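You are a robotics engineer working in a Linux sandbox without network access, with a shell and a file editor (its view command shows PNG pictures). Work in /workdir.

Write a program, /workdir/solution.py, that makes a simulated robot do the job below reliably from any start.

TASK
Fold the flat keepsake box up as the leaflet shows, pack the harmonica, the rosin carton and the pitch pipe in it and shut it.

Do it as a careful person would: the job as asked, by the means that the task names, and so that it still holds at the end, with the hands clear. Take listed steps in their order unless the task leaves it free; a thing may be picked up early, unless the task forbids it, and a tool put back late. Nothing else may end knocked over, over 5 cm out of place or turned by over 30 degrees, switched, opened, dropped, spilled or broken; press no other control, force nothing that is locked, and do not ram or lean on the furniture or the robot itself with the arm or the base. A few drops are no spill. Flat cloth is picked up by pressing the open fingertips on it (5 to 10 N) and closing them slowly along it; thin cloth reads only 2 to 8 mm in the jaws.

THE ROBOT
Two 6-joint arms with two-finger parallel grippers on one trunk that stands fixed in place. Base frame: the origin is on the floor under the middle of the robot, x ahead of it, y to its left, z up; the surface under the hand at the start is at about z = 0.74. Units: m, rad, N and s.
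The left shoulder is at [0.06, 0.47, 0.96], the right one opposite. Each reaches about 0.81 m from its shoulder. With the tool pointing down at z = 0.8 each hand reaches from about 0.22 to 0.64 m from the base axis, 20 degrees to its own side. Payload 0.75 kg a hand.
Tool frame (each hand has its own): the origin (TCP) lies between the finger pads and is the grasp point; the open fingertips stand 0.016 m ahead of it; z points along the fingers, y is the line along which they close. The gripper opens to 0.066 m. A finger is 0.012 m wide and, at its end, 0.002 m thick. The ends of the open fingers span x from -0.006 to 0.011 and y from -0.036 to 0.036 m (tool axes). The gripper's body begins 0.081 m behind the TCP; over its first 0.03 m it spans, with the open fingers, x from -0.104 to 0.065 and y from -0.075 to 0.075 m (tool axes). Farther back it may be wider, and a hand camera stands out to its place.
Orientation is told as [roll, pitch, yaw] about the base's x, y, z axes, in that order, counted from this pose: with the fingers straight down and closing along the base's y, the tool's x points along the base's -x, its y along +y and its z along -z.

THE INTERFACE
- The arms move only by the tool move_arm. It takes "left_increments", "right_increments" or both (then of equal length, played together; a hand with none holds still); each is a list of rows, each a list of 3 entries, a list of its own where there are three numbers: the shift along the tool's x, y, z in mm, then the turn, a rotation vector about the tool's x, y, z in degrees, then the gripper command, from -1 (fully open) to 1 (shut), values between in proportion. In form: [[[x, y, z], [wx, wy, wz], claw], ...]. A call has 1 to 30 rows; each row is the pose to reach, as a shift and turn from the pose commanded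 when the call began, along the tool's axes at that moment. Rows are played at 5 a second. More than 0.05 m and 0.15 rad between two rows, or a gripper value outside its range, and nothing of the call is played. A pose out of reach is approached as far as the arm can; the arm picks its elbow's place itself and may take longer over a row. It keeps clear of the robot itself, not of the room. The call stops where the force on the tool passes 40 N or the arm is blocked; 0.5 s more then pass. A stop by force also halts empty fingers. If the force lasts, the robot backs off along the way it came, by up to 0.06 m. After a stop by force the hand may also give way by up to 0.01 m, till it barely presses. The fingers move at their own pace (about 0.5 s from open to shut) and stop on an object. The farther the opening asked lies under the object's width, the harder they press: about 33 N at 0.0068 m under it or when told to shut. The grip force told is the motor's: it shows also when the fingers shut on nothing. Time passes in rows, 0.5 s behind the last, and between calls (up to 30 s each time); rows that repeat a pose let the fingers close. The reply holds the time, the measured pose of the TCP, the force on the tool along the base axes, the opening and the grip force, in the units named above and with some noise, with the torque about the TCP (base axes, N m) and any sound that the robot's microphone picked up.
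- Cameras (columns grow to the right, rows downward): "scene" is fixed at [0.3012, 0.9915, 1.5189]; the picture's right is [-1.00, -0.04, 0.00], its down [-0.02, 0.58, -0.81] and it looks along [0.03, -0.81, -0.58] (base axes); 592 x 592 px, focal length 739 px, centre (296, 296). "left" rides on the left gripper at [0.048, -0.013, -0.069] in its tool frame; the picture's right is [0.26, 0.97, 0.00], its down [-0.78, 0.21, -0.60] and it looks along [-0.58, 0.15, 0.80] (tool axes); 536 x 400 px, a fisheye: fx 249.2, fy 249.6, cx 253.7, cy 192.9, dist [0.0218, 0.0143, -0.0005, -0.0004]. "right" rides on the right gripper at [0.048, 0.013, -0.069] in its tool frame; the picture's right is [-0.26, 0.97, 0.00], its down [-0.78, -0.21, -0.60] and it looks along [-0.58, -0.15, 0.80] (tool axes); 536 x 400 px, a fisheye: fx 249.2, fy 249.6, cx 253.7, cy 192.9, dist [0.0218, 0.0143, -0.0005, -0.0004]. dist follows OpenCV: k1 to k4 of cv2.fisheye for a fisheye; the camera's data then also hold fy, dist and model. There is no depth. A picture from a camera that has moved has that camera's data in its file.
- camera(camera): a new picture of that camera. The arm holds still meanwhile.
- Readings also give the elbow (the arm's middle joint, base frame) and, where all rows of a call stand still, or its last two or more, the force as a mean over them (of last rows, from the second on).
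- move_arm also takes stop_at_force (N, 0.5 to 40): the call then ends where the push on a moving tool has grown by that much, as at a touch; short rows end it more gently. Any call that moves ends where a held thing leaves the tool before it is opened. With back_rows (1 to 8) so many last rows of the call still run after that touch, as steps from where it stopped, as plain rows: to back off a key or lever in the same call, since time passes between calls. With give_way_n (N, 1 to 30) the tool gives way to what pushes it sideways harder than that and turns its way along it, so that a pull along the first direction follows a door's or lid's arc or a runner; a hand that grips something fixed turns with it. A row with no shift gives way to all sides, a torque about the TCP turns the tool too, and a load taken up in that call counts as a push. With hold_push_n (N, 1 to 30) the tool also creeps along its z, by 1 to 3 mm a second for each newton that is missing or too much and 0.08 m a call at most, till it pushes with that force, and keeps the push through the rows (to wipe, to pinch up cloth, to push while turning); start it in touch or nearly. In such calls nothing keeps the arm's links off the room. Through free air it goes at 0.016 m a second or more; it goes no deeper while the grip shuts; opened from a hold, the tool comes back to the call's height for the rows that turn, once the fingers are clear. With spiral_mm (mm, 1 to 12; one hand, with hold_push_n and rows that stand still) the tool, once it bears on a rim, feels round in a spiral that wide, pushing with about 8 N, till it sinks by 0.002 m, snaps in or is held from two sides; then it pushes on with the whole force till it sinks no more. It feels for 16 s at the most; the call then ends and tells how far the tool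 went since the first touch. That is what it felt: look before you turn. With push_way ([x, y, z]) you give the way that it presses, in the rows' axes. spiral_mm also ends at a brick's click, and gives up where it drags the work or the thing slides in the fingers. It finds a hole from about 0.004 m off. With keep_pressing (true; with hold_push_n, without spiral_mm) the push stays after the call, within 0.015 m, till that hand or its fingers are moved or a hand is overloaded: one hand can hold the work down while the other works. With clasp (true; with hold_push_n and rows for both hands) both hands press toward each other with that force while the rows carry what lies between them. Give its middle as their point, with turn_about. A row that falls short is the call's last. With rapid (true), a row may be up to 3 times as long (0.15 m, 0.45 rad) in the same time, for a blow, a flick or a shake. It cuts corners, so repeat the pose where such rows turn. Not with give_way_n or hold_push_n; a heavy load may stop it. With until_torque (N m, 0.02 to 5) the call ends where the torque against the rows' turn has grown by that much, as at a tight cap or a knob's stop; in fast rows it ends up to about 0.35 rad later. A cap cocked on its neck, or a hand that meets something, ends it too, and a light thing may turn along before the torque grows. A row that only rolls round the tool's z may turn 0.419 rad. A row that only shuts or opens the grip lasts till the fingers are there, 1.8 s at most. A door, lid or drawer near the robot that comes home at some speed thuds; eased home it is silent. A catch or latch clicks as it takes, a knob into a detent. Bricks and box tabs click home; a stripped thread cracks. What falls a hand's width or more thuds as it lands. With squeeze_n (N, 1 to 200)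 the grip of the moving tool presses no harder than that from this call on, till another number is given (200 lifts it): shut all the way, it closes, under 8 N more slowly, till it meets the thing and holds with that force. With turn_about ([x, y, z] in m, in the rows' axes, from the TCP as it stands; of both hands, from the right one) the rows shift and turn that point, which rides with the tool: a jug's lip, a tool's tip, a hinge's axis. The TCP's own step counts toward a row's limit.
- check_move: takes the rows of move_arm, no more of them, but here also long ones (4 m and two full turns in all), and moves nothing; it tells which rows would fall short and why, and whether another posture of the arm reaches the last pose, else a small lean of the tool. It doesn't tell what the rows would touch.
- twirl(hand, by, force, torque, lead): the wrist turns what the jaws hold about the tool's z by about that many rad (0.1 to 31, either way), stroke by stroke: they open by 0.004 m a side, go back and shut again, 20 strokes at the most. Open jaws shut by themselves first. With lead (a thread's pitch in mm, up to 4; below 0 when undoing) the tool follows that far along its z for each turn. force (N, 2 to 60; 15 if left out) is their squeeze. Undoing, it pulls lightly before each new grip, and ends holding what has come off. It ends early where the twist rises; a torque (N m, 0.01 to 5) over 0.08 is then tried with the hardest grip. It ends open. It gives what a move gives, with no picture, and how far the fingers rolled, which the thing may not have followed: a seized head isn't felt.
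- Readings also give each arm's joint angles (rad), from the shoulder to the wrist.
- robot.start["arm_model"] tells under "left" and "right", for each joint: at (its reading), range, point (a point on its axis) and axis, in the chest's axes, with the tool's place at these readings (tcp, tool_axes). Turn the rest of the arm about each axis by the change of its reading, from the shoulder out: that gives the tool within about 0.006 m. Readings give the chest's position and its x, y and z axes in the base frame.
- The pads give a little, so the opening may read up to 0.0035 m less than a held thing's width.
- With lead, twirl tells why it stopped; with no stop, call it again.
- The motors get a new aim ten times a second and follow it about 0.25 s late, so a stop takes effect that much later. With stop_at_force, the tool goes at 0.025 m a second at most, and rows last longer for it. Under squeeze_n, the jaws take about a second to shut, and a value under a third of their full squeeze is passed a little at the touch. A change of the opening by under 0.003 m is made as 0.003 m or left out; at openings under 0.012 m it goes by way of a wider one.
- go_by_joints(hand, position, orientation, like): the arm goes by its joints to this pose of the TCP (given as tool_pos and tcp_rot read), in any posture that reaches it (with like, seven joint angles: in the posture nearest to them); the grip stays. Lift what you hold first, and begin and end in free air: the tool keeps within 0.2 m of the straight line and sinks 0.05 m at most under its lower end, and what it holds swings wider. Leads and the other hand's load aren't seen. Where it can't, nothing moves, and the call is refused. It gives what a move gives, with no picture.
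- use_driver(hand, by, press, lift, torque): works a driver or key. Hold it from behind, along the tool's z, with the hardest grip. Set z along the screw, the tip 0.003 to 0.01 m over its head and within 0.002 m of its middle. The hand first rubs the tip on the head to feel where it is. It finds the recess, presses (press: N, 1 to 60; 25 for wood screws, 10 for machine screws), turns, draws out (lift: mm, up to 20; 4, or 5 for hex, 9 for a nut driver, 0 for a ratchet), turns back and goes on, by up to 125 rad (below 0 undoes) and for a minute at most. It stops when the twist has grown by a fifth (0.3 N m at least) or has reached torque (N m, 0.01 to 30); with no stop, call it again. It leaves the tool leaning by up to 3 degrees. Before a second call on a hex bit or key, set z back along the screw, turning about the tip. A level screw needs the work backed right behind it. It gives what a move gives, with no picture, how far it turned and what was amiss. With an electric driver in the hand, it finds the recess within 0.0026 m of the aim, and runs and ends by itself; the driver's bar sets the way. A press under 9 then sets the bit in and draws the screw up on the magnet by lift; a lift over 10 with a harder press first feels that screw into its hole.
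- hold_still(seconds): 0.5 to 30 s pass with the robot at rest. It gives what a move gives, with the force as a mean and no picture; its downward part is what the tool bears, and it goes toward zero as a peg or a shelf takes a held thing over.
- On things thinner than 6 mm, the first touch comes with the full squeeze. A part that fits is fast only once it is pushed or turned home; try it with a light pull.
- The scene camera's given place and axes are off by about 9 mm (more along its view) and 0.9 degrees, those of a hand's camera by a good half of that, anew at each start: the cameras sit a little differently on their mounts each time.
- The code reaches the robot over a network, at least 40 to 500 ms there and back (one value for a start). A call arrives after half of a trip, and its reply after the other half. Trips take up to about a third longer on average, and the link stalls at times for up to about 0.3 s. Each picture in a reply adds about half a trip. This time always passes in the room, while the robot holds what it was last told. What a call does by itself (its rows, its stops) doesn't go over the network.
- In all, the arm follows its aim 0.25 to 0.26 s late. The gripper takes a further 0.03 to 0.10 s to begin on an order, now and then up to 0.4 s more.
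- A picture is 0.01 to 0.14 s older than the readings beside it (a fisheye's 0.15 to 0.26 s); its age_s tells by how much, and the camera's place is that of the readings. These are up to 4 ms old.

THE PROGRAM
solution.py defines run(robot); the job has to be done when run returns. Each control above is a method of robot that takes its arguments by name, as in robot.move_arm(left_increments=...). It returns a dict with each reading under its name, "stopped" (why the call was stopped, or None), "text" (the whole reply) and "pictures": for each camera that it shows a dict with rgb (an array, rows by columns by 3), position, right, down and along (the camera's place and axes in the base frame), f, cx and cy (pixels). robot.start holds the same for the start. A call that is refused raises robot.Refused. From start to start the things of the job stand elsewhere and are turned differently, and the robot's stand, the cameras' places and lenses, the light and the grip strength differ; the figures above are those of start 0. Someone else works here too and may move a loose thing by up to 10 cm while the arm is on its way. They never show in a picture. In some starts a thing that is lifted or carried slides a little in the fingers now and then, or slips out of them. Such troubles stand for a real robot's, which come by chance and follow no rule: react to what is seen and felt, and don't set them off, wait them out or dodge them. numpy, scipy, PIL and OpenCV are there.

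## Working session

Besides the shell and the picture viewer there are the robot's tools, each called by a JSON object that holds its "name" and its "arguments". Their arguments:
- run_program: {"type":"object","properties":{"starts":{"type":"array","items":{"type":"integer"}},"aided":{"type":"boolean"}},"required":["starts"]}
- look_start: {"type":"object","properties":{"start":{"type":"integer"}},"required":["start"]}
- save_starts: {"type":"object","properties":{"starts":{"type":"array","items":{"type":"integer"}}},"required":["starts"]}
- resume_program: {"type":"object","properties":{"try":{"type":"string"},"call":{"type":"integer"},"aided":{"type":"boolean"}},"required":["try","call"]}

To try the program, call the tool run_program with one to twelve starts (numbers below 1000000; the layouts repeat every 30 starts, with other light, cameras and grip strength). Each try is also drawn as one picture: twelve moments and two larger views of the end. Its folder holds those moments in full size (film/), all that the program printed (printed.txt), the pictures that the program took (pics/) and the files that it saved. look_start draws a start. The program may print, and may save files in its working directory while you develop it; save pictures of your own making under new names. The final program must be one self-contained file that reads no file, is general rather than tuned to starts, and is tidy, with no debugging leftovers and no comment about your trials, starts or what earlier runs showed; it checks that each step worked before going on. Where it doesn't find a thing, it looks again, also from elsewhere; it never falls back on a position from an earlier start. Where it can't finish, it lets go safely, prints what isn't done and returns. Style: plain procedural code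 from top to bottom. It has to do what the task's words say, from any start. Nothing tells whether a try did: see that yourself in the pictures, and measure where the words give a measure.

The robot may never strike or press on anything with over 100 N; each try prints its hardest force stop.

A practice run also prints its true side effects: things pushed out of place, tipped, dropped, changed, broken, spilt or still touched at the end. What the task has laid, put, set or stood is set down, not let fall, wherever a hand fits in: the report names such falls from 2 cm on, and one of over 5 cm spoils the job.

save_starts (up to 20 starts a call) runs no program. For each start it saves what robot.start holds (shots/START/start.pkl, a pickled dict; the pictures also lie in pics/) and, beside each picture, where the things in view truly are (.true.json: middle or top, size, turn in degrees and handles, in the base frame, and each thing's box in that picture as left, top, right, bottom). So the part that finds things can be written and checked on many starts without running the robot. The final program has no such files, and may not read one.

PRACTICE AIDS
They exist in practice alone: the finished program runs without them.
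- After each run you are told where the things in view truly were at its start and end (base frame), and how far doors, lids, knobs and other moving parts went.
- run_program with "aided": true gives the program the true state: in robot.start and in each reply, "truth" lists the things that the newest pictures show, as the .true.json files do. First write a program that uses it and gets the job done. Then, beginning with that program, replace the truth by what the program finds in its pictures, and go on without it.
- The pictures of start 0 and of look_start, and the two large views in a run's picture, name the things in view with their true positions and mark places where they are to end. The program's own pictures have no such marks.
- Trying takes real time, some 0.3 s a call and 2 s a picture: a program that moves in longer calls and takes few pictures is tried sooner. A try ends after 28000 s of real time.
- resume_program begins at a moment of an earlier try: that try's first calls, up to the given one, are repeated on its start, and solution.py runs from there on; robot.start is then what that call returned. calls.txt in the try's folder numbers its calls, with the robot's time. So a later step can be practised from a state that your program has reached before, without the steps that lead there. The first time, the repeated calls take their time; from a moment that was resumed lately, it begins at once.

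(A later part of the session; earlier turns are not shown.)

```bash
cd /workdir; cat src/2see.py src/4look.py
```

```text
# ---------------------------------------------------------------- the box as hinged panels

SIDES = {1: 'far', -1: 'near'}
ENDS = {1: 'front', -1: 'back'}


def mirrored(half):
    return half + [(-u, v) for u, v in half[::-1]]


def list_panels():
    """Each panel's parent, a point on its hinge, the way out from the hinge, and its flat outline."""
    panels = {
        'floor': (None, (0, 0), (0, 1), mirrored([(0.0915, -0.0965), (0.0915, 0.0967)])),
        'front wall': ('floor', (0, 0.0967), (0, 1), mirrored([(0.093, 0.0967), (0.093, 0.1477)])),
        'wall top': ('front wall', (0, 0.1477), (0, 1), mirrored([(0.0895, 0.1477), (0.0895, 0.1544)])),
        'inner wall': ('wall top', (0, 0.1544), (0, 1), mirrored(
            [(0.0895, 0.1544), (0.0864, 0.2036), (0.0676, 0.2036), (0.0676, 0.2076), (0.034, 0.2076), (0.034, 0.2036)])),
        'back wall': ('floor', (0, -0.0965), (0, -1), mirrored([(0.093, -0.0965), (0.093, -0.1475)])),
        'lid': ('back wall', (0, -0.1475), (0, -1), mirrored([(0.087, -0.1475), (0.087, -0.33)])),
        'flap': ('lid', (0, -0.33), (0, -1), mirrored([(0.08, -0.33), (0.0695, -0.372)]))}
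    wall = np.array([(0.0915, -0.0932), (0.143, -0.0932), (0.143, 0.0932), (0.0915, 0.0932)])
    ear = np.array([(0.0945, 0.0932), (0.141, 0.0932), (0.141, 0.135), (0.132, 0.1525), (0.0945, 0.1525)])
    wing = np.array([(0.087, -0.154), (0.108, -0.165), (0.12, -0.18), (0.1295, -0.2), (0.1295, -0.307),
                     (0.087, -0.3225)])
    for su, side in SIDES.items():
        panels[side + ' side'] = ('floor', (su * 0.0915, 0), (su, 0), wall * [su, 1])
        panels[side + ' wing'] = ('lid', (su * 0.087, 0), (su, 0), wing * [su, 1])
        for sv, end in ENDS.items():
            panels[f'{side} {end} ear'] = (side + ' side', (0, sv * 0.0932), (0, sv), ear * [su, sv])
    return panels


def list_rim():
    """Points round all panels: panel number, flat place, direction of the edge, distance from a corner."""
    rim = []
    for number, (_, _, _, outline) in enumerate(PANELS.values()):
        corners = np.c_[outline, np.full(len(outline), CARD / 2)]
        for a, b in zip(corners, np.roll(corners, -1, 0)):
            length = norm(b - a)
            for share in np.linspace(0, 1, int(length / 0.005) + 2)[:-1]:
                rim.append((number, a + (b - a) * share, unit(b - a), length * min(share, 1 - share)))
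    return [np.array(column) for column in zip(*rim)]


PANELS = list_panels()
RIM_PANEL, RIM_PLACE, RIM_ALONG, RIM_FROM_CORNER = list_rim()


def placed(pose, folds, flat, panel):
    """Where points of the flat layout, each on its numbered panel, are on the folded box."""
    frames = {None: (rot(UP, pose[2]), np.r_[pose[:2], TABLE])}
    for name, (parent, hinge, out, _) in PANELS.items():
        R, shift = frames[parent]
        hinge, turn = np.array([*hinge, CARD / 2]), matrix(np.radians(folds[name]) * np.array([out[1], -out[0], 0]))
        frames[name] = R @ turn, shift + R @ (hinge - turn @ hinge)
    turns, shifts = (np.array([frames[name][k] for name in PANELS])[panel] for k in (0, 1))
    return np.einsum('nij,nj->ni', turns, flat) + shifts


def box_axes():
    return rot(UP, BOX['pose'][2]).T[:2]


def at(u, v, z):
    return np.r_[BOX['pose'][:2], TABLE] + rot(UP, BOX['pose'][2]) @ [u, v, z]


# ---------------------------------------------------------------- pictures

SHADE = 0.205       # nearer than this x the trunk shades or hides the table


def project(view, points):
    x, y, z = np.moveaxis((points - view['eye']) @ view['axes'], -1, 0)
    r = np.hypot(x, y) + 1e-12
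    angle = np.arctan2(r, z)
    k, square = view['dist'], angle ** 2
    angle = angle * (1 + square * (k[0] + square * (k[1] + square * (k[2] + square * k[3]))))
    return np.stack([view['cx'] + view['f'] * angle * x / r, view['cy'] + view['fy'] * angle * y / r], -1)


def sample(image, pixels):
    return map_coordinates(image, [pixels[..., 1], pixels[..., 0]], order=1)


def nudged(view, change):
    return dict(view, eye=view['eye'] + change[:3], axes=matrix(change[3:6]) @ view['axes'])


def make_view(hand, picture):
    """A hand's picture with its camera's place and a map of how yellow, as card is, each pixel looks."""
    p, R = true_pose(hand)
    eye, axes = ARM[hand]['mount']
    rgb = picture['rgb'].astype(np.float32)
    soft = cv2.GaussianBlur(rgb, (0, 0), 1.2) + 8
    return dict(picture, hand=hand, q=ARM[hand]['q'], opening=width(hand), eye=p + R @ eye, axes=R @ axes,
                rgb=cv2.GaussianBlur(rgb, (0, 0), 0.7), yellow=np.log(soft[..., 1] / soft[..., 2]))


def take_view(hand):
    stay(hand)
    return make_view(hand, NOW['robot'].camera(camera=hand)['pictures'][hand])


def mask_fingers(view, margin):
    """Note which pixels of that hand's camera are free of its open fingers."""
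    eye, axes = ARM[view['hand']]['mount']
    blade = [(0, 0, 16), (10, 0, 16), (10, 2, 16), (0, 2, 16), (-25, 6, -54), (20, 5, -34), (20, 24, -34),
             (-25, 33, -54), (20, 33, -54), (20, 6, -54)]
    root = [(x, y, z) for x, z in ((20, -28), (28, -33), (31, -42), (28, -52), (22, -80), (-25, -80), (-27, -50))
            for y in (5, 33)]
    rows, columns = np.indices(view['yellow'].shape)
    hidden = (np.hypot(columns - view['cx'], rows - view['cy']) > 272).astype(np.uint8)
    hidden[[0, -1]] = hidden[:, [0, -1]] = 1
    share = np.linspace(0, 1, 7)[:, None, None, None]
    for side in (-1, 1):
        for corners in (blade, root):
            corners = (np.array(corners) / 1000 + EY * OPEN / 2) * [1, side, 1]
            points = (corners[:, None] * share + corners[None] * (1 - share)).reshape(-1, 3)
            pixels = project(dict(view, eye=eye, axes=axes), points)
            cv2.fillConvexPoly(hidden, cv2.convexHull(pixels.astype(np.int32)), 1)
    ARM[view['hand']]['free'] = 1 - cv2.dilate(hidden, np.ones((2 * margin + 1,) * 2, np.uint8)).astype(np.float32)


def card_votes(view):
    """+1 where a pixel shows card, -1 where it does not, 0 where it cannot tell."""
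    arm = ARM[view['hand']]
    table, card = arm['yellows']
    return np.float32(np.clip(((view['yellow'] - table) / (card - table) - 0.45) * 5, -1, 1) * arm['free'])


def table_map(view, image, low, high, cell, height=CARD):
    """An image laid onto the table, rows along x and columns along y."""
    x, y = np.meshgrid(np.arange(low[0], high[0], cell), np.arange(low[1], high[1], cell), indexing='ij')
    pixels = project(view, np.dstack([x, y, np.full(x.shape, TABLE + height)])).astype(np.float32)
    return cv2.remap(image, pixels, None, cv2.INTER_LINEAR)


def paint(shape, faces):
    image = np.zeros(shape, np.uint8)
    for face in faces:
        for number in range(len(PANELS)):
            cv2.fillPoly(image, [np.round(face[RIM_PANEL == number] * 8).astype(np.int32)], 1, shift=3)
    return image


def silhouette(view, pose, folds):
    faces = [project(view, placed(pose, folds, RIM_PLACE + z * UP, RIM_PANEL)) for z in (-CARD / 2, CARD / 2)]
    image = paint(view['yellow'].shape, faces + [(faces[0] + faces[1]) / 2])
    return cv2.morphologyEx(image, cv2.MORPH_CLOSE, np.ones((3, 3), np.uint8)).astype(np.float32), faces


def search_pose(views, pose, folds, radius, turns):
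    """The pose within that radius and those turns whose shadows on the table cover the most card."""
    cell = 0.003
    size = int(2 * radius / cell)
    shifts = np.dstack(np.indices((size, size))) * cell - radius
    scores = -600 * np.linalg.norm(shifts, axis=2) - abs(turns)[:, None, None]
    for view in views:
        rays = placed(pose, folds, RIM_PLACE, RIM_PANEL) - view['eye']
        drop = np.maximum(-rays[:, 2:], 0.04)
        shadow = (view['eye'] + rays * (view['eye'][2] - TABLE - CARD) / drop)[:, :2] - pose[:2]
        shadows = [np.clip(shadow @ rot(UP, turn)[:2, :2].T, -0.5, 0.5) for turn in turns]
        low, high = np.min(shadows, (0, 1)), np.max(shadows, (0, 1))
        corner = pose[:2] + low - radius
        votes = table_map(view, np.maximum(card_votes(view), -0.5), corner, pose[:2] + high + radius, cell)
        places = corner + np.dstack(np.indices(votes.shape)) * cell
        slant = np.linalg.norm(places - view['eye'][:2], axis=2) / (view['eye'][2] - TABLE)
        votes *= 1.5 * (1 + slant ** 2) ** -1.5 * (places[..., 0] > SHADE)      # each cell by its size in the picture
        for score, outline in zip(scores, shadows):
            template = paint(((high - low) / cell).astype(int), [((outline - low) / cell)[:, ::-1]])
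            score += cv2.matchTemplate(votes, template.astype(np.float32), cv2.TM_CCORR)[:size, :size]
    turn, i, j = np.unravel_index(scores.argmax(), scores.shape)
    return pose + np.r_[shifts[i, j], turns[turn]]


def search_fold(views, pose, folds, name, expected, doubt):
    """The angle of one panel at which the box covers the most card."""
    angles = np.arange(max(expected - 3 * doubt, -45 if name.endswith('ear') else 0), min(expected + 3 * doubt, 120), 3)
    scores = -8 * ((angles - expected) / doubt) ** 2
    for view in views:
        votes = card_votes(view)
        scores += [(votes * silhouette(view, pose, dict(folds, **{name: angle}))[0]).sum() for angle in angles]
    return angles[scores.argmax()]


def find_edges(view, pose, folds, window):
    """The box's outline points, with the nearest step from card to no card and whether there is one."""
    image, (below, above) = silhouette(view, pose, folds)
    along = project(view, placed(pose, folds, RIM_PLACE + 0.001 * RIM_ALONG, RIM_PANEL)) - (below + above) / 2
    out = unit(along[:, ::-1] * [1, -1] + 1e-9)
    out *= np.where(sample(image, above + 5 * out) > sample(image, above - 5 * out), -1, 1)[:, None]
    top_first = ((above - below) * out).sum(1) > 0
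    edge = np.where(top_first[:, None], above, below)
    free = ARM[view['hand']]['free']
    keep = (RIM_FROM_CORNER > 0.003) & (sample(image, edge - 1.5 * out) > 0.5)
    keep &= placed(pose, folds, RIM_PLACE, RIM_PANEL)[:, 0] > SHADE
    for distance in (1.7, 5):
        keep &= sample(image, edge + distance * out) < 0.3
    for distance in (-3, 3):
        keep &= sample(free, edge + distance * out) > 0.99
    edge, out = edge[keep], out[keep]
    offsets = np.arange(-window - 4, window + 4.1, 0.5)
    lines = edge[:, None] + offsets[:, None] * out[:, None]
    votes = np.cumsum(sample(card_votes(view), lines), 1)
    step = (2 * votes[:, 8:-8] - votes[:, :-16] - votes[:, 16:]) / 16
    index = (step - 0.3 * abs(offsets[8:-8]) / window).argmax(1)
    found = step[np.arange(len(step)), index] > 0.52
    rough = edge + offsets[8 + index, None] * out
    offsets = np.arange(-4, 4.1, 0.25)
    lines = rough[:, None] + offsets[:, None] * out[:, None]
    colours = np.dstack([sample(view['rgb'][..., k], lines) for k in range(3)])
    contrast = colours[:, :6].mean(1) - colours[:, -6:].mean(1)
    profile = (colours * contrast[:, None]).sum(2)
    slope = profile[:, :-4] - profile[:, 4:]
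    slope = np.maximum(slope - 0.5 * slope.max(1, keepdims=True), 0) + 1e-9
    seen = rough + (slope @ offsets[2:-2] / slope.sum(1))[:, None] * out
    flat = RIM_PLACE[keep] + top_first[keep, None] * UP * CARD / 2
    return dict(flat=flat, panel=RIM_PANEL[keep], seen=seen, out=out, found=found)


def misses(view, pose, folds, edges):
    """By how many pixels each outline point lies off the step found for it."""
    pixels = project(view, placed(pose, folds, edges['flat'], edges['panel']))
    return ((pixels - edges['seen']) * edges['out']).sum(1) * edges['found']


def fit_box(views, pose, folds, doubts, slack=(0.001, 0.004), windows=(10, 6, 3, 3)):
    """Fit the pose and the folds that are in doubt (name: degrees) to the outline in these views."""
    spread = np.r_[0.02, 0.02, 10, list(doubts.values()), np.tile(np.repeat(slack, 3), len(views))]

    def states(x):
        changed = dict(folds, **{name: folds[name] + change for name, change in zip(doubts, x[3:])})
        return [(nudged(view, own), pose + x[:3], changed) for view, own in zip(views, x[3 + len(doubts):].reshape(-1, 6))]

    def residuals(x):
        return np.concatenate([misses(*state, own) for state, own in zip(states(x), edges)])

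    x = np.zeros(len(spread))
    for window in windows:
        edges = [find_edges(*state, window) for state in states(x)]
        x, error = adjust(residuals, x, spread, max(window / 4, 1))
    for state, own in zip(states(x), edges):
        own['found'] &= abs(misses(*state, own)) < 2
    found = np.concatenate([own['found'] for own in edges])
    cover = sum((card_votes(state[0]) * silhouette(*state)[0]).sum() for state in states(x))
    return dict(zip(('view', 'pose', 'folds'), states(x)[0]), edges=edges[0], share=found.sum() / (len(found) + 10),
                cover=cover, error=error[:3], doubts=dict(zip(doubts, error[3:])), all=list(zip(states(x), edges)))


def read_box(views, guess, doubts, turn):
    """Find the box near where it was, turned by up to that much, and measure the folds in doubt round a guess."""
    pose, folds = BOX['pose'], dict(guess)
    held = [name for name in PANELS if folds[name] == 90 or (name.endswith('ear') and folds[name] > 66)]
    bent = [name for name in PANELS if abs(folds[name]) > 2 and name not in held]
    doubts = dict(dict.fromkeys(bent, 2), **doubts)
    for radius, turns in ((0.13, np.arange(-turn, turn + 1, 3)), (0.02, np.arange(-3, 3.1, 1.5))):
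        pose = search_pose(views, pose, folds, radius, turns)
        for name, doubt in doubts.items():
            if doubt >= 8:
                folds[name] = search_fold(views, pose, folds, name, guess[name], doubt)
    return fit_box(views, pose, folds, {name: min(doubt, 10) for name, doubt in doubts.items()})


# ---------------------------------------------------------------- calibration on the flat blank

FLAT = dict.fromkeys(PANELS, 0.0)


def find_blank(view, guess, radius, turns):
    """Fit the flat blank to a view whose camera is only roughly known."""
    pose = search_pose([view], guess, FLAT, radius, turns)
    return fit_box([view], pose, FLAT, {}, (0.01, 0.06), (24, 16, 10, 6, 3, 3))


def guess_yellows(view, low, high):
    """A first idea of how yellow table and card are, from a part of the table that shows both."""
    seen = table_map(view, ARM[view['hand']]['free'], low, high, 0.004) > 0.99
    ARM[view['hand']]['yellows'] = np.percentile(table_map(view, view['yellow'], low, high, 0.004)[seen], [12, 85])


def learn_yellows(fit):
    view = fit['view']
    image = silhouette(view, fit['pose'], FLAT)[0]
    free = ARM[view['hand']]['free'] > 0
    around = cv2.dilate(image, np.ones((31, 31))) > cv2.dilate(image, np.ones((7, 7)))
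    ARM[view['hand']]['yellows'] = [np.median(view['yellow'][free & part]) for part in (around, image > 0)]


def point_camera(hand, eye, target, across, signs=(1, -1), clear=0.12):
    """Bring the camera as near to that place as the arm allows, the picture's long side along across."""
    arm = ARM[hand]
    home = np.array([0.35, 0.25 if hand == 'left' else -0.3, eye[2]])
    for share in np.linspace(0, 1, 15):
        place, options = eye + (home - eye) * share, []
        for sign in signs:
            R = down(sign * across)
            gaze, wanted = R @ unit(np.array([-0.2, 0, 1])), unit(target - place)
            R = matrix(np.cross(gaze, wanted) / np.sinc(np.arccos(min(gaze @ wanted, 1)) / np.pi)) @ R
            point = place + R @ (TIP - arm['mount'][0])
            q = posture(hand, point - R @ TIP, R)
            if reachable(hand, [(point, R)]) and q[2] > 0.55:
                options.append((abs(q - arm['q']).max(), point, R))
        if options:
            return travel(hand, *min(options, key=lambda option: option[0])[1:], OPEN, clear=clear)
    raise RuntimeError(f'the {hand} camera cannot be pointed at {np.round(target, 2)}')


# ---------------------------------------------------------------- looking at the box

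def box_top():
    return placed(BOX['pose'], BOX['folds'], RIM_PLACE, RIM_PANEL)[:, 2].max() - TABLE


def over(hand, point, R, opening=None, tip=TIP):
    """Travel to a pose, high enough to pass over the box as it stands."""
    travel(hand, point, R, opening, tip, max(box_top() + 0.03, 0.06))


def look(hand, eyes, target, doubts=None, height=0.33, guesses=({},)):
    """Measure the box's pose and the folds in doubt from eyes (u, v); look from elsewhere if that fails.

    Of several guesses at the folds, the one that then covers the most card counts.
    """
    for du, dv, dz, turn in ((0, 0, 0, 12), (0.03, -0.03, 0.04, 24), (-0.03, 0.04, 0.06, 45), (0.02, 0.02, -0.04, 45)):
        views = []
        for u, v in eyes:
            point_camera(hand, at(u + du, v + dv, height + dz), at(*target, 0), box_axes()[1], clear=box_top() + 0.035)
            views.append(take_view(hand))
        fits = [read_box(views, dict(BOX['folds'], **guess), doubts or {}, turn) for guess in guesses]
        fit = max(fits, key=lambda each: each['cover'])
        if len(fits) > 1: note('   guesses', [(round(each['cover']), round(each['share'], 2), [round(each['folds'][k]) for k in guesses[0]]) for each in fits])
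        moved = norm(fit['pose'][:2] - BOX['pose'][:2])
        noted(fit, doubts)
        if fit['share'] > 0.5 and fit['error'][:2].max() < 0.003:
            BOX.update(pose=fit['pose'], folds=fit['folds'])
            if moved < 0.05:
                return
        elif fit['share'] > 0.35:
            BOX['pose'] = fit['pose']
    raise RuntimeError('the box was lost from sight')


def look_over(hand, doubts=None):
    look(hand, [(0, -0.03)], (0, -0.04), doubts)


def look_at_fold(hand, name, doubt, others=None):
    """Look at a panel from inside and outside its hinge, which between them show any angle."""
    _, hinge, out, outline = PANELS[name]
    out, middle = np.array(out), np.mean(outline, 0)
    middle = middle + out * (out @ (hinge - middle))
    eyes = sorted([middle - 0.17 * out, middle + 0.08 * out], key=lambda eye: norm(at(*eye, 0) - where(hand)))
    look(hand, eyes, 0.6 * middle - [0, 0.02], dict(others or {}, **{name: doubt}))
    return BOX['folds'][name]


# ---------------------------------------------------------------- looking for the things to pack

THINGS = {      # length, width, grip in N, place (u, v) in the box
    'harmonica': (0.1, 0.027, 20, (0.036, 0)),
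    'rosin carton': (0.052, 0.034, 8, (-0.025, -0.045)),
    'pitch pipe': (0.054, 0.054, 15, (-0.022, 0.025))}
THICK = 0.018
SEEN = {}       # per thing: its middle and the direction of its length


def thing_votes(view, name):
    """+1 where a pixel has that thing's colour, -1 where it has not, 0 where the fingers are."""
    free = ARM[view['hand']]['free']
    red, green, blue = np.moveaxis(np.log(view['rgb'] + 8), 2, 0)
    bare = table_map(view, card_votes(view), (0.25, -0.1), (0.55, 0.35), 0.005) < -0.9
    redder, yellower, lighter = [tint - np.median(table_map(view, tint, (0.25, -0.1), (0.55, 0.35), 0.005)[bare])
                                 for tint in (red - green, green - blue, green)]
    margin = {'harmonica': np.min([lighter - 0.25, 3 * (0.09 - yellower), -2 * (redder + 0.06)], 0),
              'rosin carton': yellower - redder - 0.38,
              'pitch pipe': redder - 0.28}[name]
    lettering = np.ones((9, 9) if name == 'pitch pipe' else (3, 3))
    return cv2.morphologyEx(np.float32(np.clip(margin * 8, -1, 1)), cv2.MORPH_CLOSE, lettering) * free


def match_thing(views, name, low, high, cell):
    """How well, where and how turned a thing's shape best matches its colour in that part of the table."""
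    length, breadth = THINGS[name][:2]
    height = THICK * (0.7 if name == 'rosin carton' else 1)
    votes = sum(table_map(view, thing_votes(view, name), low, high, cell, height) for view in views)
    votes /= np.maximum(sum(table_map(view, ARM[view['hand']]['free'], low, high, cell, height) for view in views), 1)
    half = int((length / 2 + 0.02) / cell)
    grid = np.dstack(np.mgrid[-half:half + 1, -half:half + 1]) * cell
    best = (-np.inf, None, None)
    for turn in range(0, 180, 3) if length > breadth else [0]:
        axes = rot(UP, turn)
        outside = (abs(grid @ axes[:2, :2]) - [length / 2, breadth / 2]).max(2)
        if length == breadth:
            outside = np.linalg.norm(grid, axis=2) - length / 2
        core = np.clip(0.2 - outside / 0.004, 0, 1)
        ring = np.clip((0.013 - outside) / 0.004, 0, 1) - core
        scores = cv2.filter2D(votes, -1, np.float32(core / core.sum() - ring / ring.sum()) / 2)
        if scores.max() > best[0]:
            place = low + np.array(np.unravel_index(scores.argmax(), scores.shape)) * cell
            best = scores.max(), np.r_[place, TABLE], axes[:, 0]
    return best


def survey_things(names, height=0.37):
    """Look over the table on the left and note where each thing most likely lies."""
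    views = []
    for eye, target, across in (((0.3, 0.2), (0.33, 0.19), EY), ((0.42, 0.22), (0.55, 0.19), EY),
                                ((0.4, 0.36), (0.45, 0.25), EX), ((0.4, 0.2), (0.45, 0.08), EX),
                                ((0.3, 0.1), (0.34, 0), EY)):
        point_camera('left', np.r_[eye, TABLE + height], np.r_[target, TABLE], across, (1,), box_top() + 0.035)
        views.append(take_view('left'))
    for name in names:
        score, *SEEN[name] = match_thing(views, name, np.array([0.18, -0.2]), np.array([0.76, 0.5]), 0.003)
        note('survey', name, score, SEEN[name][0])


def find_thing(name):
    """Look at a thing from right above where it was, and over the whole table if it is not there."""
    for height in (0, 0.37, 0.3, 0.42):
        if height:
            survey_things([name], height)
        for _ in range(2):
            middle = SEEN[name][0]
            point_camera('left', middle + 0.27 * UP, middle, EY, clear=box_top() + 0.035)
            score, *place = match_thing([take_view('left')], name, middle[:2] - 0.15, middle[:2] + 0.15, 0.0015)
            note('hover', name, score, place[0], TR.get(name, {}).get('centre'))
            if score < 0.55:
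                break
            SEEN[name] = place
            if norm(place[0] - middle) < 0.04:
                return
    raise RuntimeError(f'the {name} was not found')
```

```bash
cd /workdir; cat src/6fold.py src/7pack.py
```

```text
# ---------------------------------------------------------------- raising a panel that lies on the table

CREASES = {     # point on the hinge, outer finger, length, steepest lean, resting angle wanted, first bend
    'far side': ((0.0915, -0.02), -1, 0.0515, 50, 84, 160),
    'near side': ((-0.0915, -0.02), 1, 0.0515, 50, 84, 160),
    'inner wall': ((0, 0.1544), 1, 0.0492, 47, 14, 150),
    'flap': ((0, -0.33), -1, 0.042, 50, 80, 160),
    'near wing': ((-0.087, -0.235), 1, 0.0425, 50, 54, 110),
    'far wing': ((0.087, -0.235), -1, 0.0425, 44, 54, 110)}


def stroke(name, bend, harder):
    """Press one fingertip down behind a hinge and fold the panel up to that angle with the other."""
    hand, arm, rest = 'right', ARM['right'], max(BOX['folds'][name], 0)
    place, side, length, steepest = CREASES[name][:4]
    if name == 'inner wall':        # creased too far, it would fold instead of raising the front wall
        steepest -= rest
    hinge, out = at(*place, CARD), np.array(PANELS[name][2]) @ box_axes()
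    spare = OPEN - length * cos(rest) - CARD * sin(rest)
    behind = min(0.046, length - 0.003, max(spare - 0.006, 0.63 * spare))
    inner, outer, foot = finger(-side, OPEN), finger(side, OPEN), hinge - out * behind

    def leaning(lean):
        return rot(np.cross(out, UP), lean) @ down(side * out)

    def pivot(lean, opening, asked=None, push=ZERO, back=0):
        point = foot - out * back + UP * 0.002 * sin(max(lean, 0))
        return row(point, leaning(lean), opening if asked is None else asked, push, finger(-side, opening))

    def narrowest(lean):
        return behind * cos(lean) + CARD + length * cos(min(92 if lean >= steepest else 86, bend - lean))

    arm.update(press=22, overloaded=False)
    over(hand, foot + 0.06 * UP, leaning(0), OPEN, inner)
    if rest < 14:       # feel for the table, then keep the outer fingertip just over it
        beside = foot + out * OPEN - CARD * UP
        arrive(hand, beside + 0.012 * UP, leaning(-6), tip=outer)
        go(hand, beside, step=0.004, tip=outer)
        play({hand: [row(beside, leaning(-6), OPEN, -UP * newtons, outer) for newtons in (6, 12, 18, 24)]})
        table, lean = where(hand, outer)[2], -2.8
        foot[2] = table + CARD
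        for _ in range(12):
            firm = bear(hand, [pivot(lean, OPEN)] * 2)
            gap = (where(hand, outer)[2] - table) * 1000
            if firm and abs(gap - 0.05) < 0.25:
                break
            lean += np.clip((0.05 - gap) / 1.15, -1, 1)
    else:
        lean = 0
        go(hand, foot + 0.008 * UP, step=0.008, tip=inner, free=True)
        go(hand, foot, step=0.004, tip=inner)
        press(hand, 16)
        for _ in range(5):
            if bear(hand, [pivot(lean, OPEN)] * 2):
                break
    foot[2] = where(hand, inner)[2]
    upright, closed, slipped = lean, 0.006, False
    squeeze, helping = 11 if 3 < rest < 33 else 15, 0       # more would pull the card from under the finger
    if side < 0:        # here the arm gives way outward, which a push toward the hinge makes up for
        squeeze, helping = squeeze + 2 * harder, (5 + 3 * harder) * (rest < 20)
    elif rest < 3:
        squeeze = 13
    trace = []
    for _ in range(40):     # close on the panel's edge, then lean over with it
        opening = width(hand)
        tight = opening < narrowest(lean) + 0.002 or (closed < 0.0007 and opening < 0.0655)
        slipped = rest < 20 and lean > upright and closed > 0.005 and NOW['reply']['right_finger_force'] < 2.5
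        trace.append('%.0f:w%.0f f%.0f a%.0f' % (lean, opening * 1000, NOW['reply']['right_finger_force'], TR.get(name, {}).get('now', 0)))
        if slipped or arm['overloaded'] or (tight and lean >= steepest):
            break
        leans = np.linspace(lean, min(steepest, lean + 6), 4)[1:] if tight or lean > upright else [lean] * 2
        lean = leans[-1]
        asked = max(opening - 0.008, narrowest(lean))
        inward = np.interp(lean, [25, 45], [helping, 0]) * (opening < 0.0635 or lean > upright)
        bear(hand, [pivot(each, max(asked, opening - closed), asked, -inward * out) for each in leans], squeeze_n=squeeze)
        closed = max(opening - width(hand), 0)
    opening, back, reached = width(hand), 0, 0
    last = (behind * sin(180 - bend) + CARD) / sin(180 - bend + lean)
    for _ in range(8 if behind > 0.03 else 0):      # draw the panel over, since it springs back
        if arm['overloaded'] or reached > bend - 1:
            break
        openings = np.linspace(opening, max(last, opening - 0.005), 3)
        bear(hand, [pivot(lean, each, push=-5 * out, back=back) for each in openings], squeeze_n=30)
        opening, tip = openings[-1], where(hand, finger(side, width(hand)))
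        across, up = (tip - hinge) @ out, tip[2] - foot[2]
        reached = np.degrees(np.arctan2(up, across) + np.arcsin(min(CARD / np.hypot(across, up), 1)))
        if opening <= last:
            back, last = back + 0.001, last - 0.003
    opening = width(hand)
    note('stroke', name, 'rest %.0f behind %.0f lean %.0f w %.0f reached %.0f/%.0f' % (rest, behind * 1000, lean, opening * 1000, reached, bend), 'SLIP' * bool(slipped), 'OVER' * arm['overloaded'], 'true', TR.get(name, {}).get('now'), 'foot %.1f' % ((where(hand, finger(-side, opening)) - hinge) @ out * 1000), frontst() if name == 'inner wall' else '', '|', ', '.join(trace) if rest < 30 else '')
    for newtons in (14, 9, 5, 2, 0):        # lean back and open; lifted while it leans, the hand would hook the box
        opening, pointing = width(hand), true_pose(hand)[1][:, 2]
        lean = np.degrees(np.arctan2(pointing @ out, -pointing[2]))
        foot = where(hand, finger(-side, opening)) - UP * 0.002 * sin(max(lean, 0))
        if play({hand: [pivot(lean + (min(lean, 12) - lean) * share, min(OPEN, opening + 0.004 + (OPEN - opening) * share),
                              push=-newtons * UP) for share in np.r_[0, np.linspace(0, 1, 12)]]}):
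            break
    lift(hand, 0.06)
    return reached


def crease(name):
    """Stroke a panel until it rests at the angle wanted."""
    wanted, bend = CREASES[name][4:]
    ears = {ear: 6 for ear in PANELS if PANELS[ear][0] == name and ear.endswith('ear')}
    slips = 0
    for _ in range(18):
        before = BOX['folds'][name]
        if before >= wanted:
            return
        if slips and slips % 3 == 0:        # the table's edge may be in the finger's way
            bring_box(name, 0.005, 0.008 * (-1) ** slips)
        else:
            bring_box(name, 0.013)
        reached = stroke(name, bend, slips > 0)
        BOX['folds'][name] = max(min(before + 15, wanted), 0.54 * reached)
        for ear in ears:        # bent this far, a side presses its ears outward on the floor
            BOX['folds'][ear] = min(BOX['folds'][ear], 2 * (146 - reached))
        rest = look_at_fold('right', name, 25, ears)
        slips = slips + 1 if rest < min(before + 5, 20) else 0
        if reached > bend - 8:
            bend = min(bend + max(wanted + 3 - rest, 0) / 0.7, 172)
    raise RuntimeError(f'the {name} does not stay folded')


# ---------------------------------------------------------------- the ears

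EARS = {f'{SIDES[su]} {ENDS[sv]} ear': (su, sv) for su, sv in ((1, -1), (-1, -1), (-1, 1), (1, 1))}


def ear_frame(su, sv, height):
    """An ear's hinge at that height, the way out of the box across it and the way out along it."""
    U, V = box_axes()
    tilt = 0.04 * cos(BOX['folds'][SIDES[su] + ' side'])
    return at(su * (0.0915 + tilt), sv * 0.0932, height), su * U, sv * V, tilt


def holds_card(hand, layers=1):
    """Whether the fingers are where they should be, with that much card between them."""
    return abs(width(hand) - 0.0052 * layers + 0.0028) < 0.0013 * layers and norm(true_pose(hand)[0] - ARM[hand]['aim'][0]) < 0.014


def fold_ear(su, sv, bend):
    """Take an ear from above and turn it in about its upright hinge, farther than it has to stay."""
    hand, name = 'right', f'{SIDES[su]} {ENDS[sv]} ear'
    hinge, U, V, tilt = ear_frame(su, sv, 0.031)

    def pose(angle, sign):
        along = V * cos(angle) - U * sin(angle)
        return hinge + 0.038 * along - U * tilt * min(1, angle / 60), down(sign * np.cross(UP, along)), None

    sweeps = [np.r_[np.linspace(max(BOX['folds'][name], first), bend, 24), np.linspace(bend, 88, 9)] for first in (-12, -5, 3)]
    way = first_reachable(hand, [[pose(angle, sign) for angle in sweep] for sweep in sweeps for sign in (1, -1)], f'the {name}')
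    if dip(hand, *way[0][:2], 0.06, 0.028) and stay(hand, 0, 5, squeeze_n=30) and holds_card(hand):
        BOX['folds'][name] = 0.52 * bend if play({hand: path(hand, way)}) and holds_card(hand) else 30
    note('ear', name, 'w %.1f' % (width(hand) * 1000), BOX['folds'][name], (true_pose(hand)[0] - ARM[hand]['aim'][0]) * 1000)
    lift(hand, 0.045, 0.02)


def crimp_ear(su):
    """Pinch a back ear flat against its side, so that it rests square."""
    hand, name = 'right', f'{SIDES[su]} back ear'
    hinge, U, V, _ = ear_frame(su, -1, 0.028)

    def pose(angle, sign):
        slant = min(42, (180 - angle) / 2)
        closing = U * cos(slant) - V * sin(slant)
        tip = hinge + 0.036 * (V * cos(angle) - U * sin(angle)) + 0.002 * (V * sin(angle) + U * cos(angle))
        opening = np.clip(((hinge - tip) @ U + 0.002 + 0.016 * sin(slant)) / cos(slant), 0.003, OPEN)
        return tip + closing * opening / 2, down(sign * closing), opening

    angles = np.linspace(BOX['folds'][name] - 18, 180, 18)
    way = first_reachable(hand, [[pose(angle, sign) for angle in angles] for sign in (1, -1)], f'the {name}')
    if dip(hand, *way[0], 0.031):
        play({hand: path(hand, way)}, squeeze_n=30)
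        if stay(hand, 0, 3) and holds_card(hand, 2):
            BOX['folds'][name] = 96
        note('crimp', name, 'w %.1f' % (width(hand) * 1000), TR.get(name, {}).get('now'), (true_pose(hand)[0] - ARM[hand]['aim'][0]) * 1000)
        play({hand: path(hand, way[::-2])})
    lift(hand, 0.045)


def look_at_ears():
    for su in SIDES:
        doubts = {name: 30 for name in EARS if EARS[name][0] == su and BOX['folds'][name] < 66}
        look('right', [(-0.08 * su, 0)], (0.11 * su, 0), doubts)


def fold_ears():
    for _ in range(5):
        loose = [name for name in EARS if BOX['folds'][name] < (66 if 'front' in name else 87)]
        if not loose:
            return
        bring_box('ears')
        withdraw('right')
        pin('left', at(0, 0.19, CARD), rot(-EX - 0.176 * EY, 40) @ FINGERS_DOWN, 16)
        for name in loose:
            if BOX['folds'][name] < 66:
                fold_ear(*EARS[name], 152)
            if 'back' in name and BOX['folds'][name] >= 66:
                crimp_ear(EARS[name][0])
        withdraw('right', 'left')
        before = BOX['pose'].copy()
        look_at_ears()
        if abs(BOX['pose'][2] - before[2]) > 7:     # the box turned along with an ear
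            BOX['folds'].update({name: min(BOX['folds'][name], 60) for name in loose if 'front' in name})
    raise RuntimeError('the ears do not stay folded in')


# ---------------------------------------------------------------- the double front wall

def heading(angle):
    return np.array([cos(angle), sin(angle)])


def rolled(wall, fold, aside=0):
    """The left hand's row with the front wall at one angle and the inner wall folded down by another."""
    V, slope = box_axes()[1], wall + fold
    edge = 0.051 * heading(wall) + 0.0067 * heading(wall + 0.3 * fold) + 0.0492 * heading(slope)
    short = np.interp(slope, [130, 170], [0.012, 0.016])
    v, z = edge - short * heading(max(slope, 75)) + CARD * heading(max(slope, 75) - 90)
    lean = np.clip((262 - slope) * 0.55, -2, 40)
    R = rot(np.cross(UP, V), lean) @ rot(V, -min(24, (40 - lean) * 0.7)) @ down(V)
    to_wall = np.clip((CARD - v * sin(wall) + z * cos(wall)) / sin(wall + lean), 0.008, OPEN)
    opening = np.clip((slope - 70) * 0.0008, 0, min(to_wall + np.interp(slope, [150, 178], [0.009, 0]), OPEN))
    push = 3 * (UP * cos(slope) - V * sin(slope)) - UP * np.clip((fold - 100) * 0.4, 0, 12)
    return row(at(-0.03, 0.0967 + v + aside, CARD / 2 + max(z, 0.002)), R, opening, push, finger(-1, opening))


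def roll_wall():
    """Raise the front wall by its inner wall, roll that down inside, and end gripping both."""
    hand, folds = 'left', BOX['folds']
    wall, fold = max(folds['front wall'], 0), folds['wall top'] + folds['inner wall']
    p, R, opening = rolled(wall, fold, 0.015)[:3]
    over(hand, p + R @ TIP + 0.04 * UP + 0.01 * box_axes()[1], R, opening)
    arrive(hand, p + R @ TIP, step=0.01)
    bias = ARM[hand]['bias']
    way = [(wall + 14 * share, fold + 27 * share) for share in np.linspace(0, 1, 5)]
    way += [(angle, fold + 27) for angle in np.linspace(min(wall + 20, 90), 90, 14)]
    way += [(90, angle) for angle in np.arange(fold + 33, 180, 6)] + [(90, 180)]
    for first in range(0, len(way), 4):
        early = way[first][1] < 100
        moved = play({hand: [rolled(*angles) for angles in way[first:first + 4]]}, early, squeeze_n=20)
        note('   roll', np.round(way[first:first + 4][-1]), frontst(), (true_pose(hand)[0] - ARM[hand]['aim'][0]) * 1000, 'w %.1f' % (width(hand) * 1000))
        if early and (not moved or true_pose(hand)[0][2] > ARM[hand]['aim'][0][2] + 0.014):
            ARM[hand]['bias'] = bias
            return False
    ARM[hand]['bias'], last = bias, rolled(90, 180)
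    for _ in range(4):      # the tabs stand over their slots only when the walls are pinched together
        stay(hand, 0, 4, squeeze_n=200)
        relax(hand)
        note('   pinch w %.1f' % (width(hand) * 1000), frontst(), inbox(hand), force(hand))
        if width(hand) < 0.0095:
            return width(hand) > 0.005
        opening = width(hand) + 0.006
        stay(hand, opening, 2)
        play({hand: path(hand, [(at(-0.03, 0.1 - opening / 2, 0.021), last[1], None)], 0.005, push=last[3])})
    return False


def seat_tabs():
    """Press on the top of the double wall while the left hand, which holds it shut, strokes the inner wall down."""
    U, V = box_axes()
    arm, grip = ARM['right'], where('left')
    BOX['pose'][:2] += V[:2] * ((grip - at(0, 0.0933, 0)) @ V)
    NOW['clicked'] = False
    travel('right', at(0.085, 0, 0.096), rot(U, 12) @ rot(V, 32) @ down(U), 0)
    for aside in (0, -0.004, 0.004, -0.002, 0.002, 0.008, -0.008)[:TRIES]:
        point = at(0.068, 0.0915 + aside, 0.057)
        arrive('right', point + 0.012 * UP)
        go('right', point, step=0.003)
        press('right', 16)
        arm['press'], rows = 24, [arm['aim'] + (0, ZERO, TIP)] * 2
        for _ in range(6):
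            on_top = where('right')[2] > point[2] - 0.008
            if not on_top or bear('right', rows, 33):
                break
        note('   seat', arm['press'], force('right'), inbox('right'), frontst())
        if on_top:
            play({'left': path('left', [(np.r_[grip[:2], TABLE + 0.011], None, None)], 0.002, push=-14 * UP)}, squeeze_n=14)
            note('   slid', force('right'), inbox('right'), force('left'), inbox('left'), 'w %.1f' % (width('left') * 1000), frontst())
            if NOW['clicked']:
                break
            play({'left': path('left', [(np.r_[grip[:2], TABLE + 0.022], None, None)], 0.004, push=10 * UP)})
            relax('left')
            note('   up', force('right'), inbox('right'), force('left'), inbox('left'), 'w %.1f' % (width('left') * 1000), frontst())
        lift('right', point[2] + 0.012 - where('right')[2])
    relax('left')
    stay('left', 0.05, 3)
    if NOW['clicked']:
        bear('right', rows, 33)
        bear('right', rows, 33)
    note('   open', force('right'), inbox('right'), frontst())
    lift('right', 0.012)
    go('right', where('right') + 0.02 * U - 0.06 * V + 0.02 * UP)


def look_at_front():
    """See whether the front wall stands locked, has sprung back, or never rose."""
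    names = ('front wall', 'wall top', 'inner wall', 'far front ear', 'near front ear')
    states = ((90, 90, 90, 90, 90), (52, 31, 70, 83, 83), (30, 3, 40, 80, 80), (0, 1, 22, 80, 80))
    look('right', [(0.18, 0.08), (-0.12, 0.08)], (0, 0.06), {'front wall': 8, 'inner wall': 8}, 0.24,
         [dict(zip(names, state)) for state in states])
    if BOX['folds']['front wall'] > 62:     # unlocked, it springs back farther than that
        BOX['folds'].update(dict.fromkeys(names + ('far side', 'near side'), 90))


def close_front():
    for _ in range(ROUNDS):
        if BOX['folds']['front wall'] == 90:
            return
        if BOX['folds']['front wall'] < 10:
            crease('inner wall')
        bring_box('front wall', 0.007)
        U = box_axes()[0]
        pin('right', at(0.02, -0.03, CARD), rot(U, 30) @ down(-U), 20)
        held = roll_wall()
        lift('right', 0.008)
        go('right', at(0, -0.08, 0.12))
        if held and not SKIP.pop():
            seat_tabs()
        lift('left', 0.045, 0.05)
        go('left', at(0, 0.2, 0.13))
        withdraw('left')
        look_at_front()
    if BOX['folds']['front wall'] < 90:
        raise RuntimeError('the tabs of the inner wall do not stay in their slots')


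# ---------------------------------------------------------------- picking and placing

def grasps(name, middle, along, goal, closing):
    """Pairs of tool axes to take a thing and to set it down with, the best first."""
    length, breadth = THINGS[name][:2]
    toward = unit((ARM['left']['shoulder'] - middle) * [1, 1, 0])
    others = [SEEN[other][0] + SEEN[other][1] * share * (THINGS[other][0] - THINGS[other][1])
              for other in SEEN if other != name for share in (-0.5, 0, 0.5)]
    options = []
    for turn in range(0, 360, 180 if length > breadth else 30):
        across = rot(UP, turn) @ np.cross(UP, along)
        room = min([norm(middle + side * across * 0.04 - other) for side in SIDES for other in others] + [0.05])
        for lean in (16, 24, 8, 30):
            for sign in (-1, 1):
                cost = abs(lean - 17) - 20 * np.cross(UP, across) @ toward - 1500 * room + sign
                options.append((cost, rot(across, -lean) @ down(sign * across), rot(closing, -lean) @ down(sign * closing)))
    for _, start, end in sorted(options, key=lambda option: option[0]):
        if all(reachable('left', [(point + z * UP, R) for z in (0, 0.04)]) for point, R in ((middle, start), (goal, end))):
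            return start, end
    return None


def draw_nearer(name):
    """Slide a thing that lies too far off toward the shoulder, with the fingertips on its top."""
    hand, (middle, along) = 'left', SEEN[name]
    toward = unit((ARM[hand]['shoulder'] - middle) * [1, 1, 0])
    sideways, top = np.cross(UP, toward), middle + THICK * UP - 0.003 * toward
    way = first_reachable(hand, [[(top + toward * distance + z * UP, rot(sideways, lean) @ down(sign * sideways))
                                  for distance, z in ((0, 0.015), (0, 0), (0.13, 0))]
                                 for lean in range(24, 49, 6) for sign in (-1, 1)], f'the {name}')
    over(hand, *way[0], 0)
    stay(hand, free=True)
    go(hand, top, step=0.004)
    press(hand, 9)
    play({hand: path(hand, [way[-1] + (0,)], 0.008, push=3 * toward - 9 * UP)})
    note('drawn', force(hand), (where(hand) - way[-1][0]) * 1000)
    lift(hand, 0.05)
    SEEN[name] = [middle + 0.11 * toward, along]


def holds(name):
    return abs(width('left') - THINGS[name][1] + 0.001) < 0.005


def carry(name, goal, closing):
    """Take a thing and set it down at the goal, the fingers closing that way; False if that failed."""
    hand, arm = 'left', ARM['left']
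    _, breadth, grip, _ = THINGS[name]
    find_thing(name)
    axes = grasps(name, *SEEN[name], goal, closing)
    if not axes:
        draw_nearer(name)
        return False
    middle = SEEN[name][0]
    over(hand, middle + 0.06 * UP, axes[0], OPEN)
    score, closer, _ = match_thing([take_view(hand)], name, middle[:2] - 0.09, middle[:2] + 0.09, 0.001)
    note('closer', name, score, (closer - middle) * 1000)
    if score < 0.35 or norm(closer - middle) > 0.02:
        return False
    if score > 0.6:
        middle = closer
    arrive(hand, middle + 0.028 * UP, opening=min(breadth + 0.02, OPEN))
    go(hand, middle + 0.005 * UP, step=0.008)
    stay(hand, 0, 6, squeeze_n=grip)
    note('grip', name, 'w %.1f' % (width(hand) * 1000))
    arm['carrying'] = holds(name)
    if arm['carrying']:
        travel(hand, goal + 0.075 * UP, axes[1], clear=0.08)
        arm['carrying'] = holds(name) and stay(hand, free=True) and go(hand, goal + 0.017 * UP, step=0.012, free=True)
    done = arm['carrying'] and holds(name)
    arm['carrying'] = False
    if done:
        go(hand, goal + 0.005 * UP, step=0.004)
        SEEN[name] = [np.r_[goal[:2], TABLE], np.cross(UP, closing)]
    note('carried', name, done, 'w %.1f' % (width(hand) * 1000))
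    stay(hand, min(breadth + 0.01, OPEN), 3)
    lift(hand, 0.08)
    return done


def in_the_way(name):
    middle, along = SEEN[name]
    length, breadth = THINGS[name][:2]
    ends = [middle + along * side * (length - breadth) / 2 for side in SIDES]
    return any(end[0] - breadth / 2 < 0.5 and end[1] - breadth / 2 < 0.095 for end in ends)


def make_room():
    """Put aside the things that lie where the box has to go."""
    survey_things(THINGS)
    for name in THINGS:
        for _ in range(5):
            if not in_the_way(name):
                break
            places = [np.array([x, y, TABLE]) for x in np.arange(0.35, 0.48, 0.02) for y in np.arange(0.18, 0.31, 0.02)]
            goal = max(places, key=lambda place: min([norm(place - SEEN[other][0]) for other in THINGS if other != name] + [0.13]))
            carry(name, goal, EX)
        else:
            raise RuntimeError(f'the {name} could not be put aside')
    park('left')
    look_over('right')


def is_packed(name):
    u, v = box_axes() @ (SEEN[name][0] - at(0, 0, 0))
    return max(abs(u), abs(v)) < 0.08


def pack():
    for name, (_, _, _, place) in THINGS.items():
        for _ in range(7):
            if is_packed(name):
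                break
            carry(name, at(*place, CARD), box_axes()[0])
            find_thing(name)
            look_at_lid('left', 'raised')
        else:
            raise RuntimeError(f'the {name} could not be packed')
```

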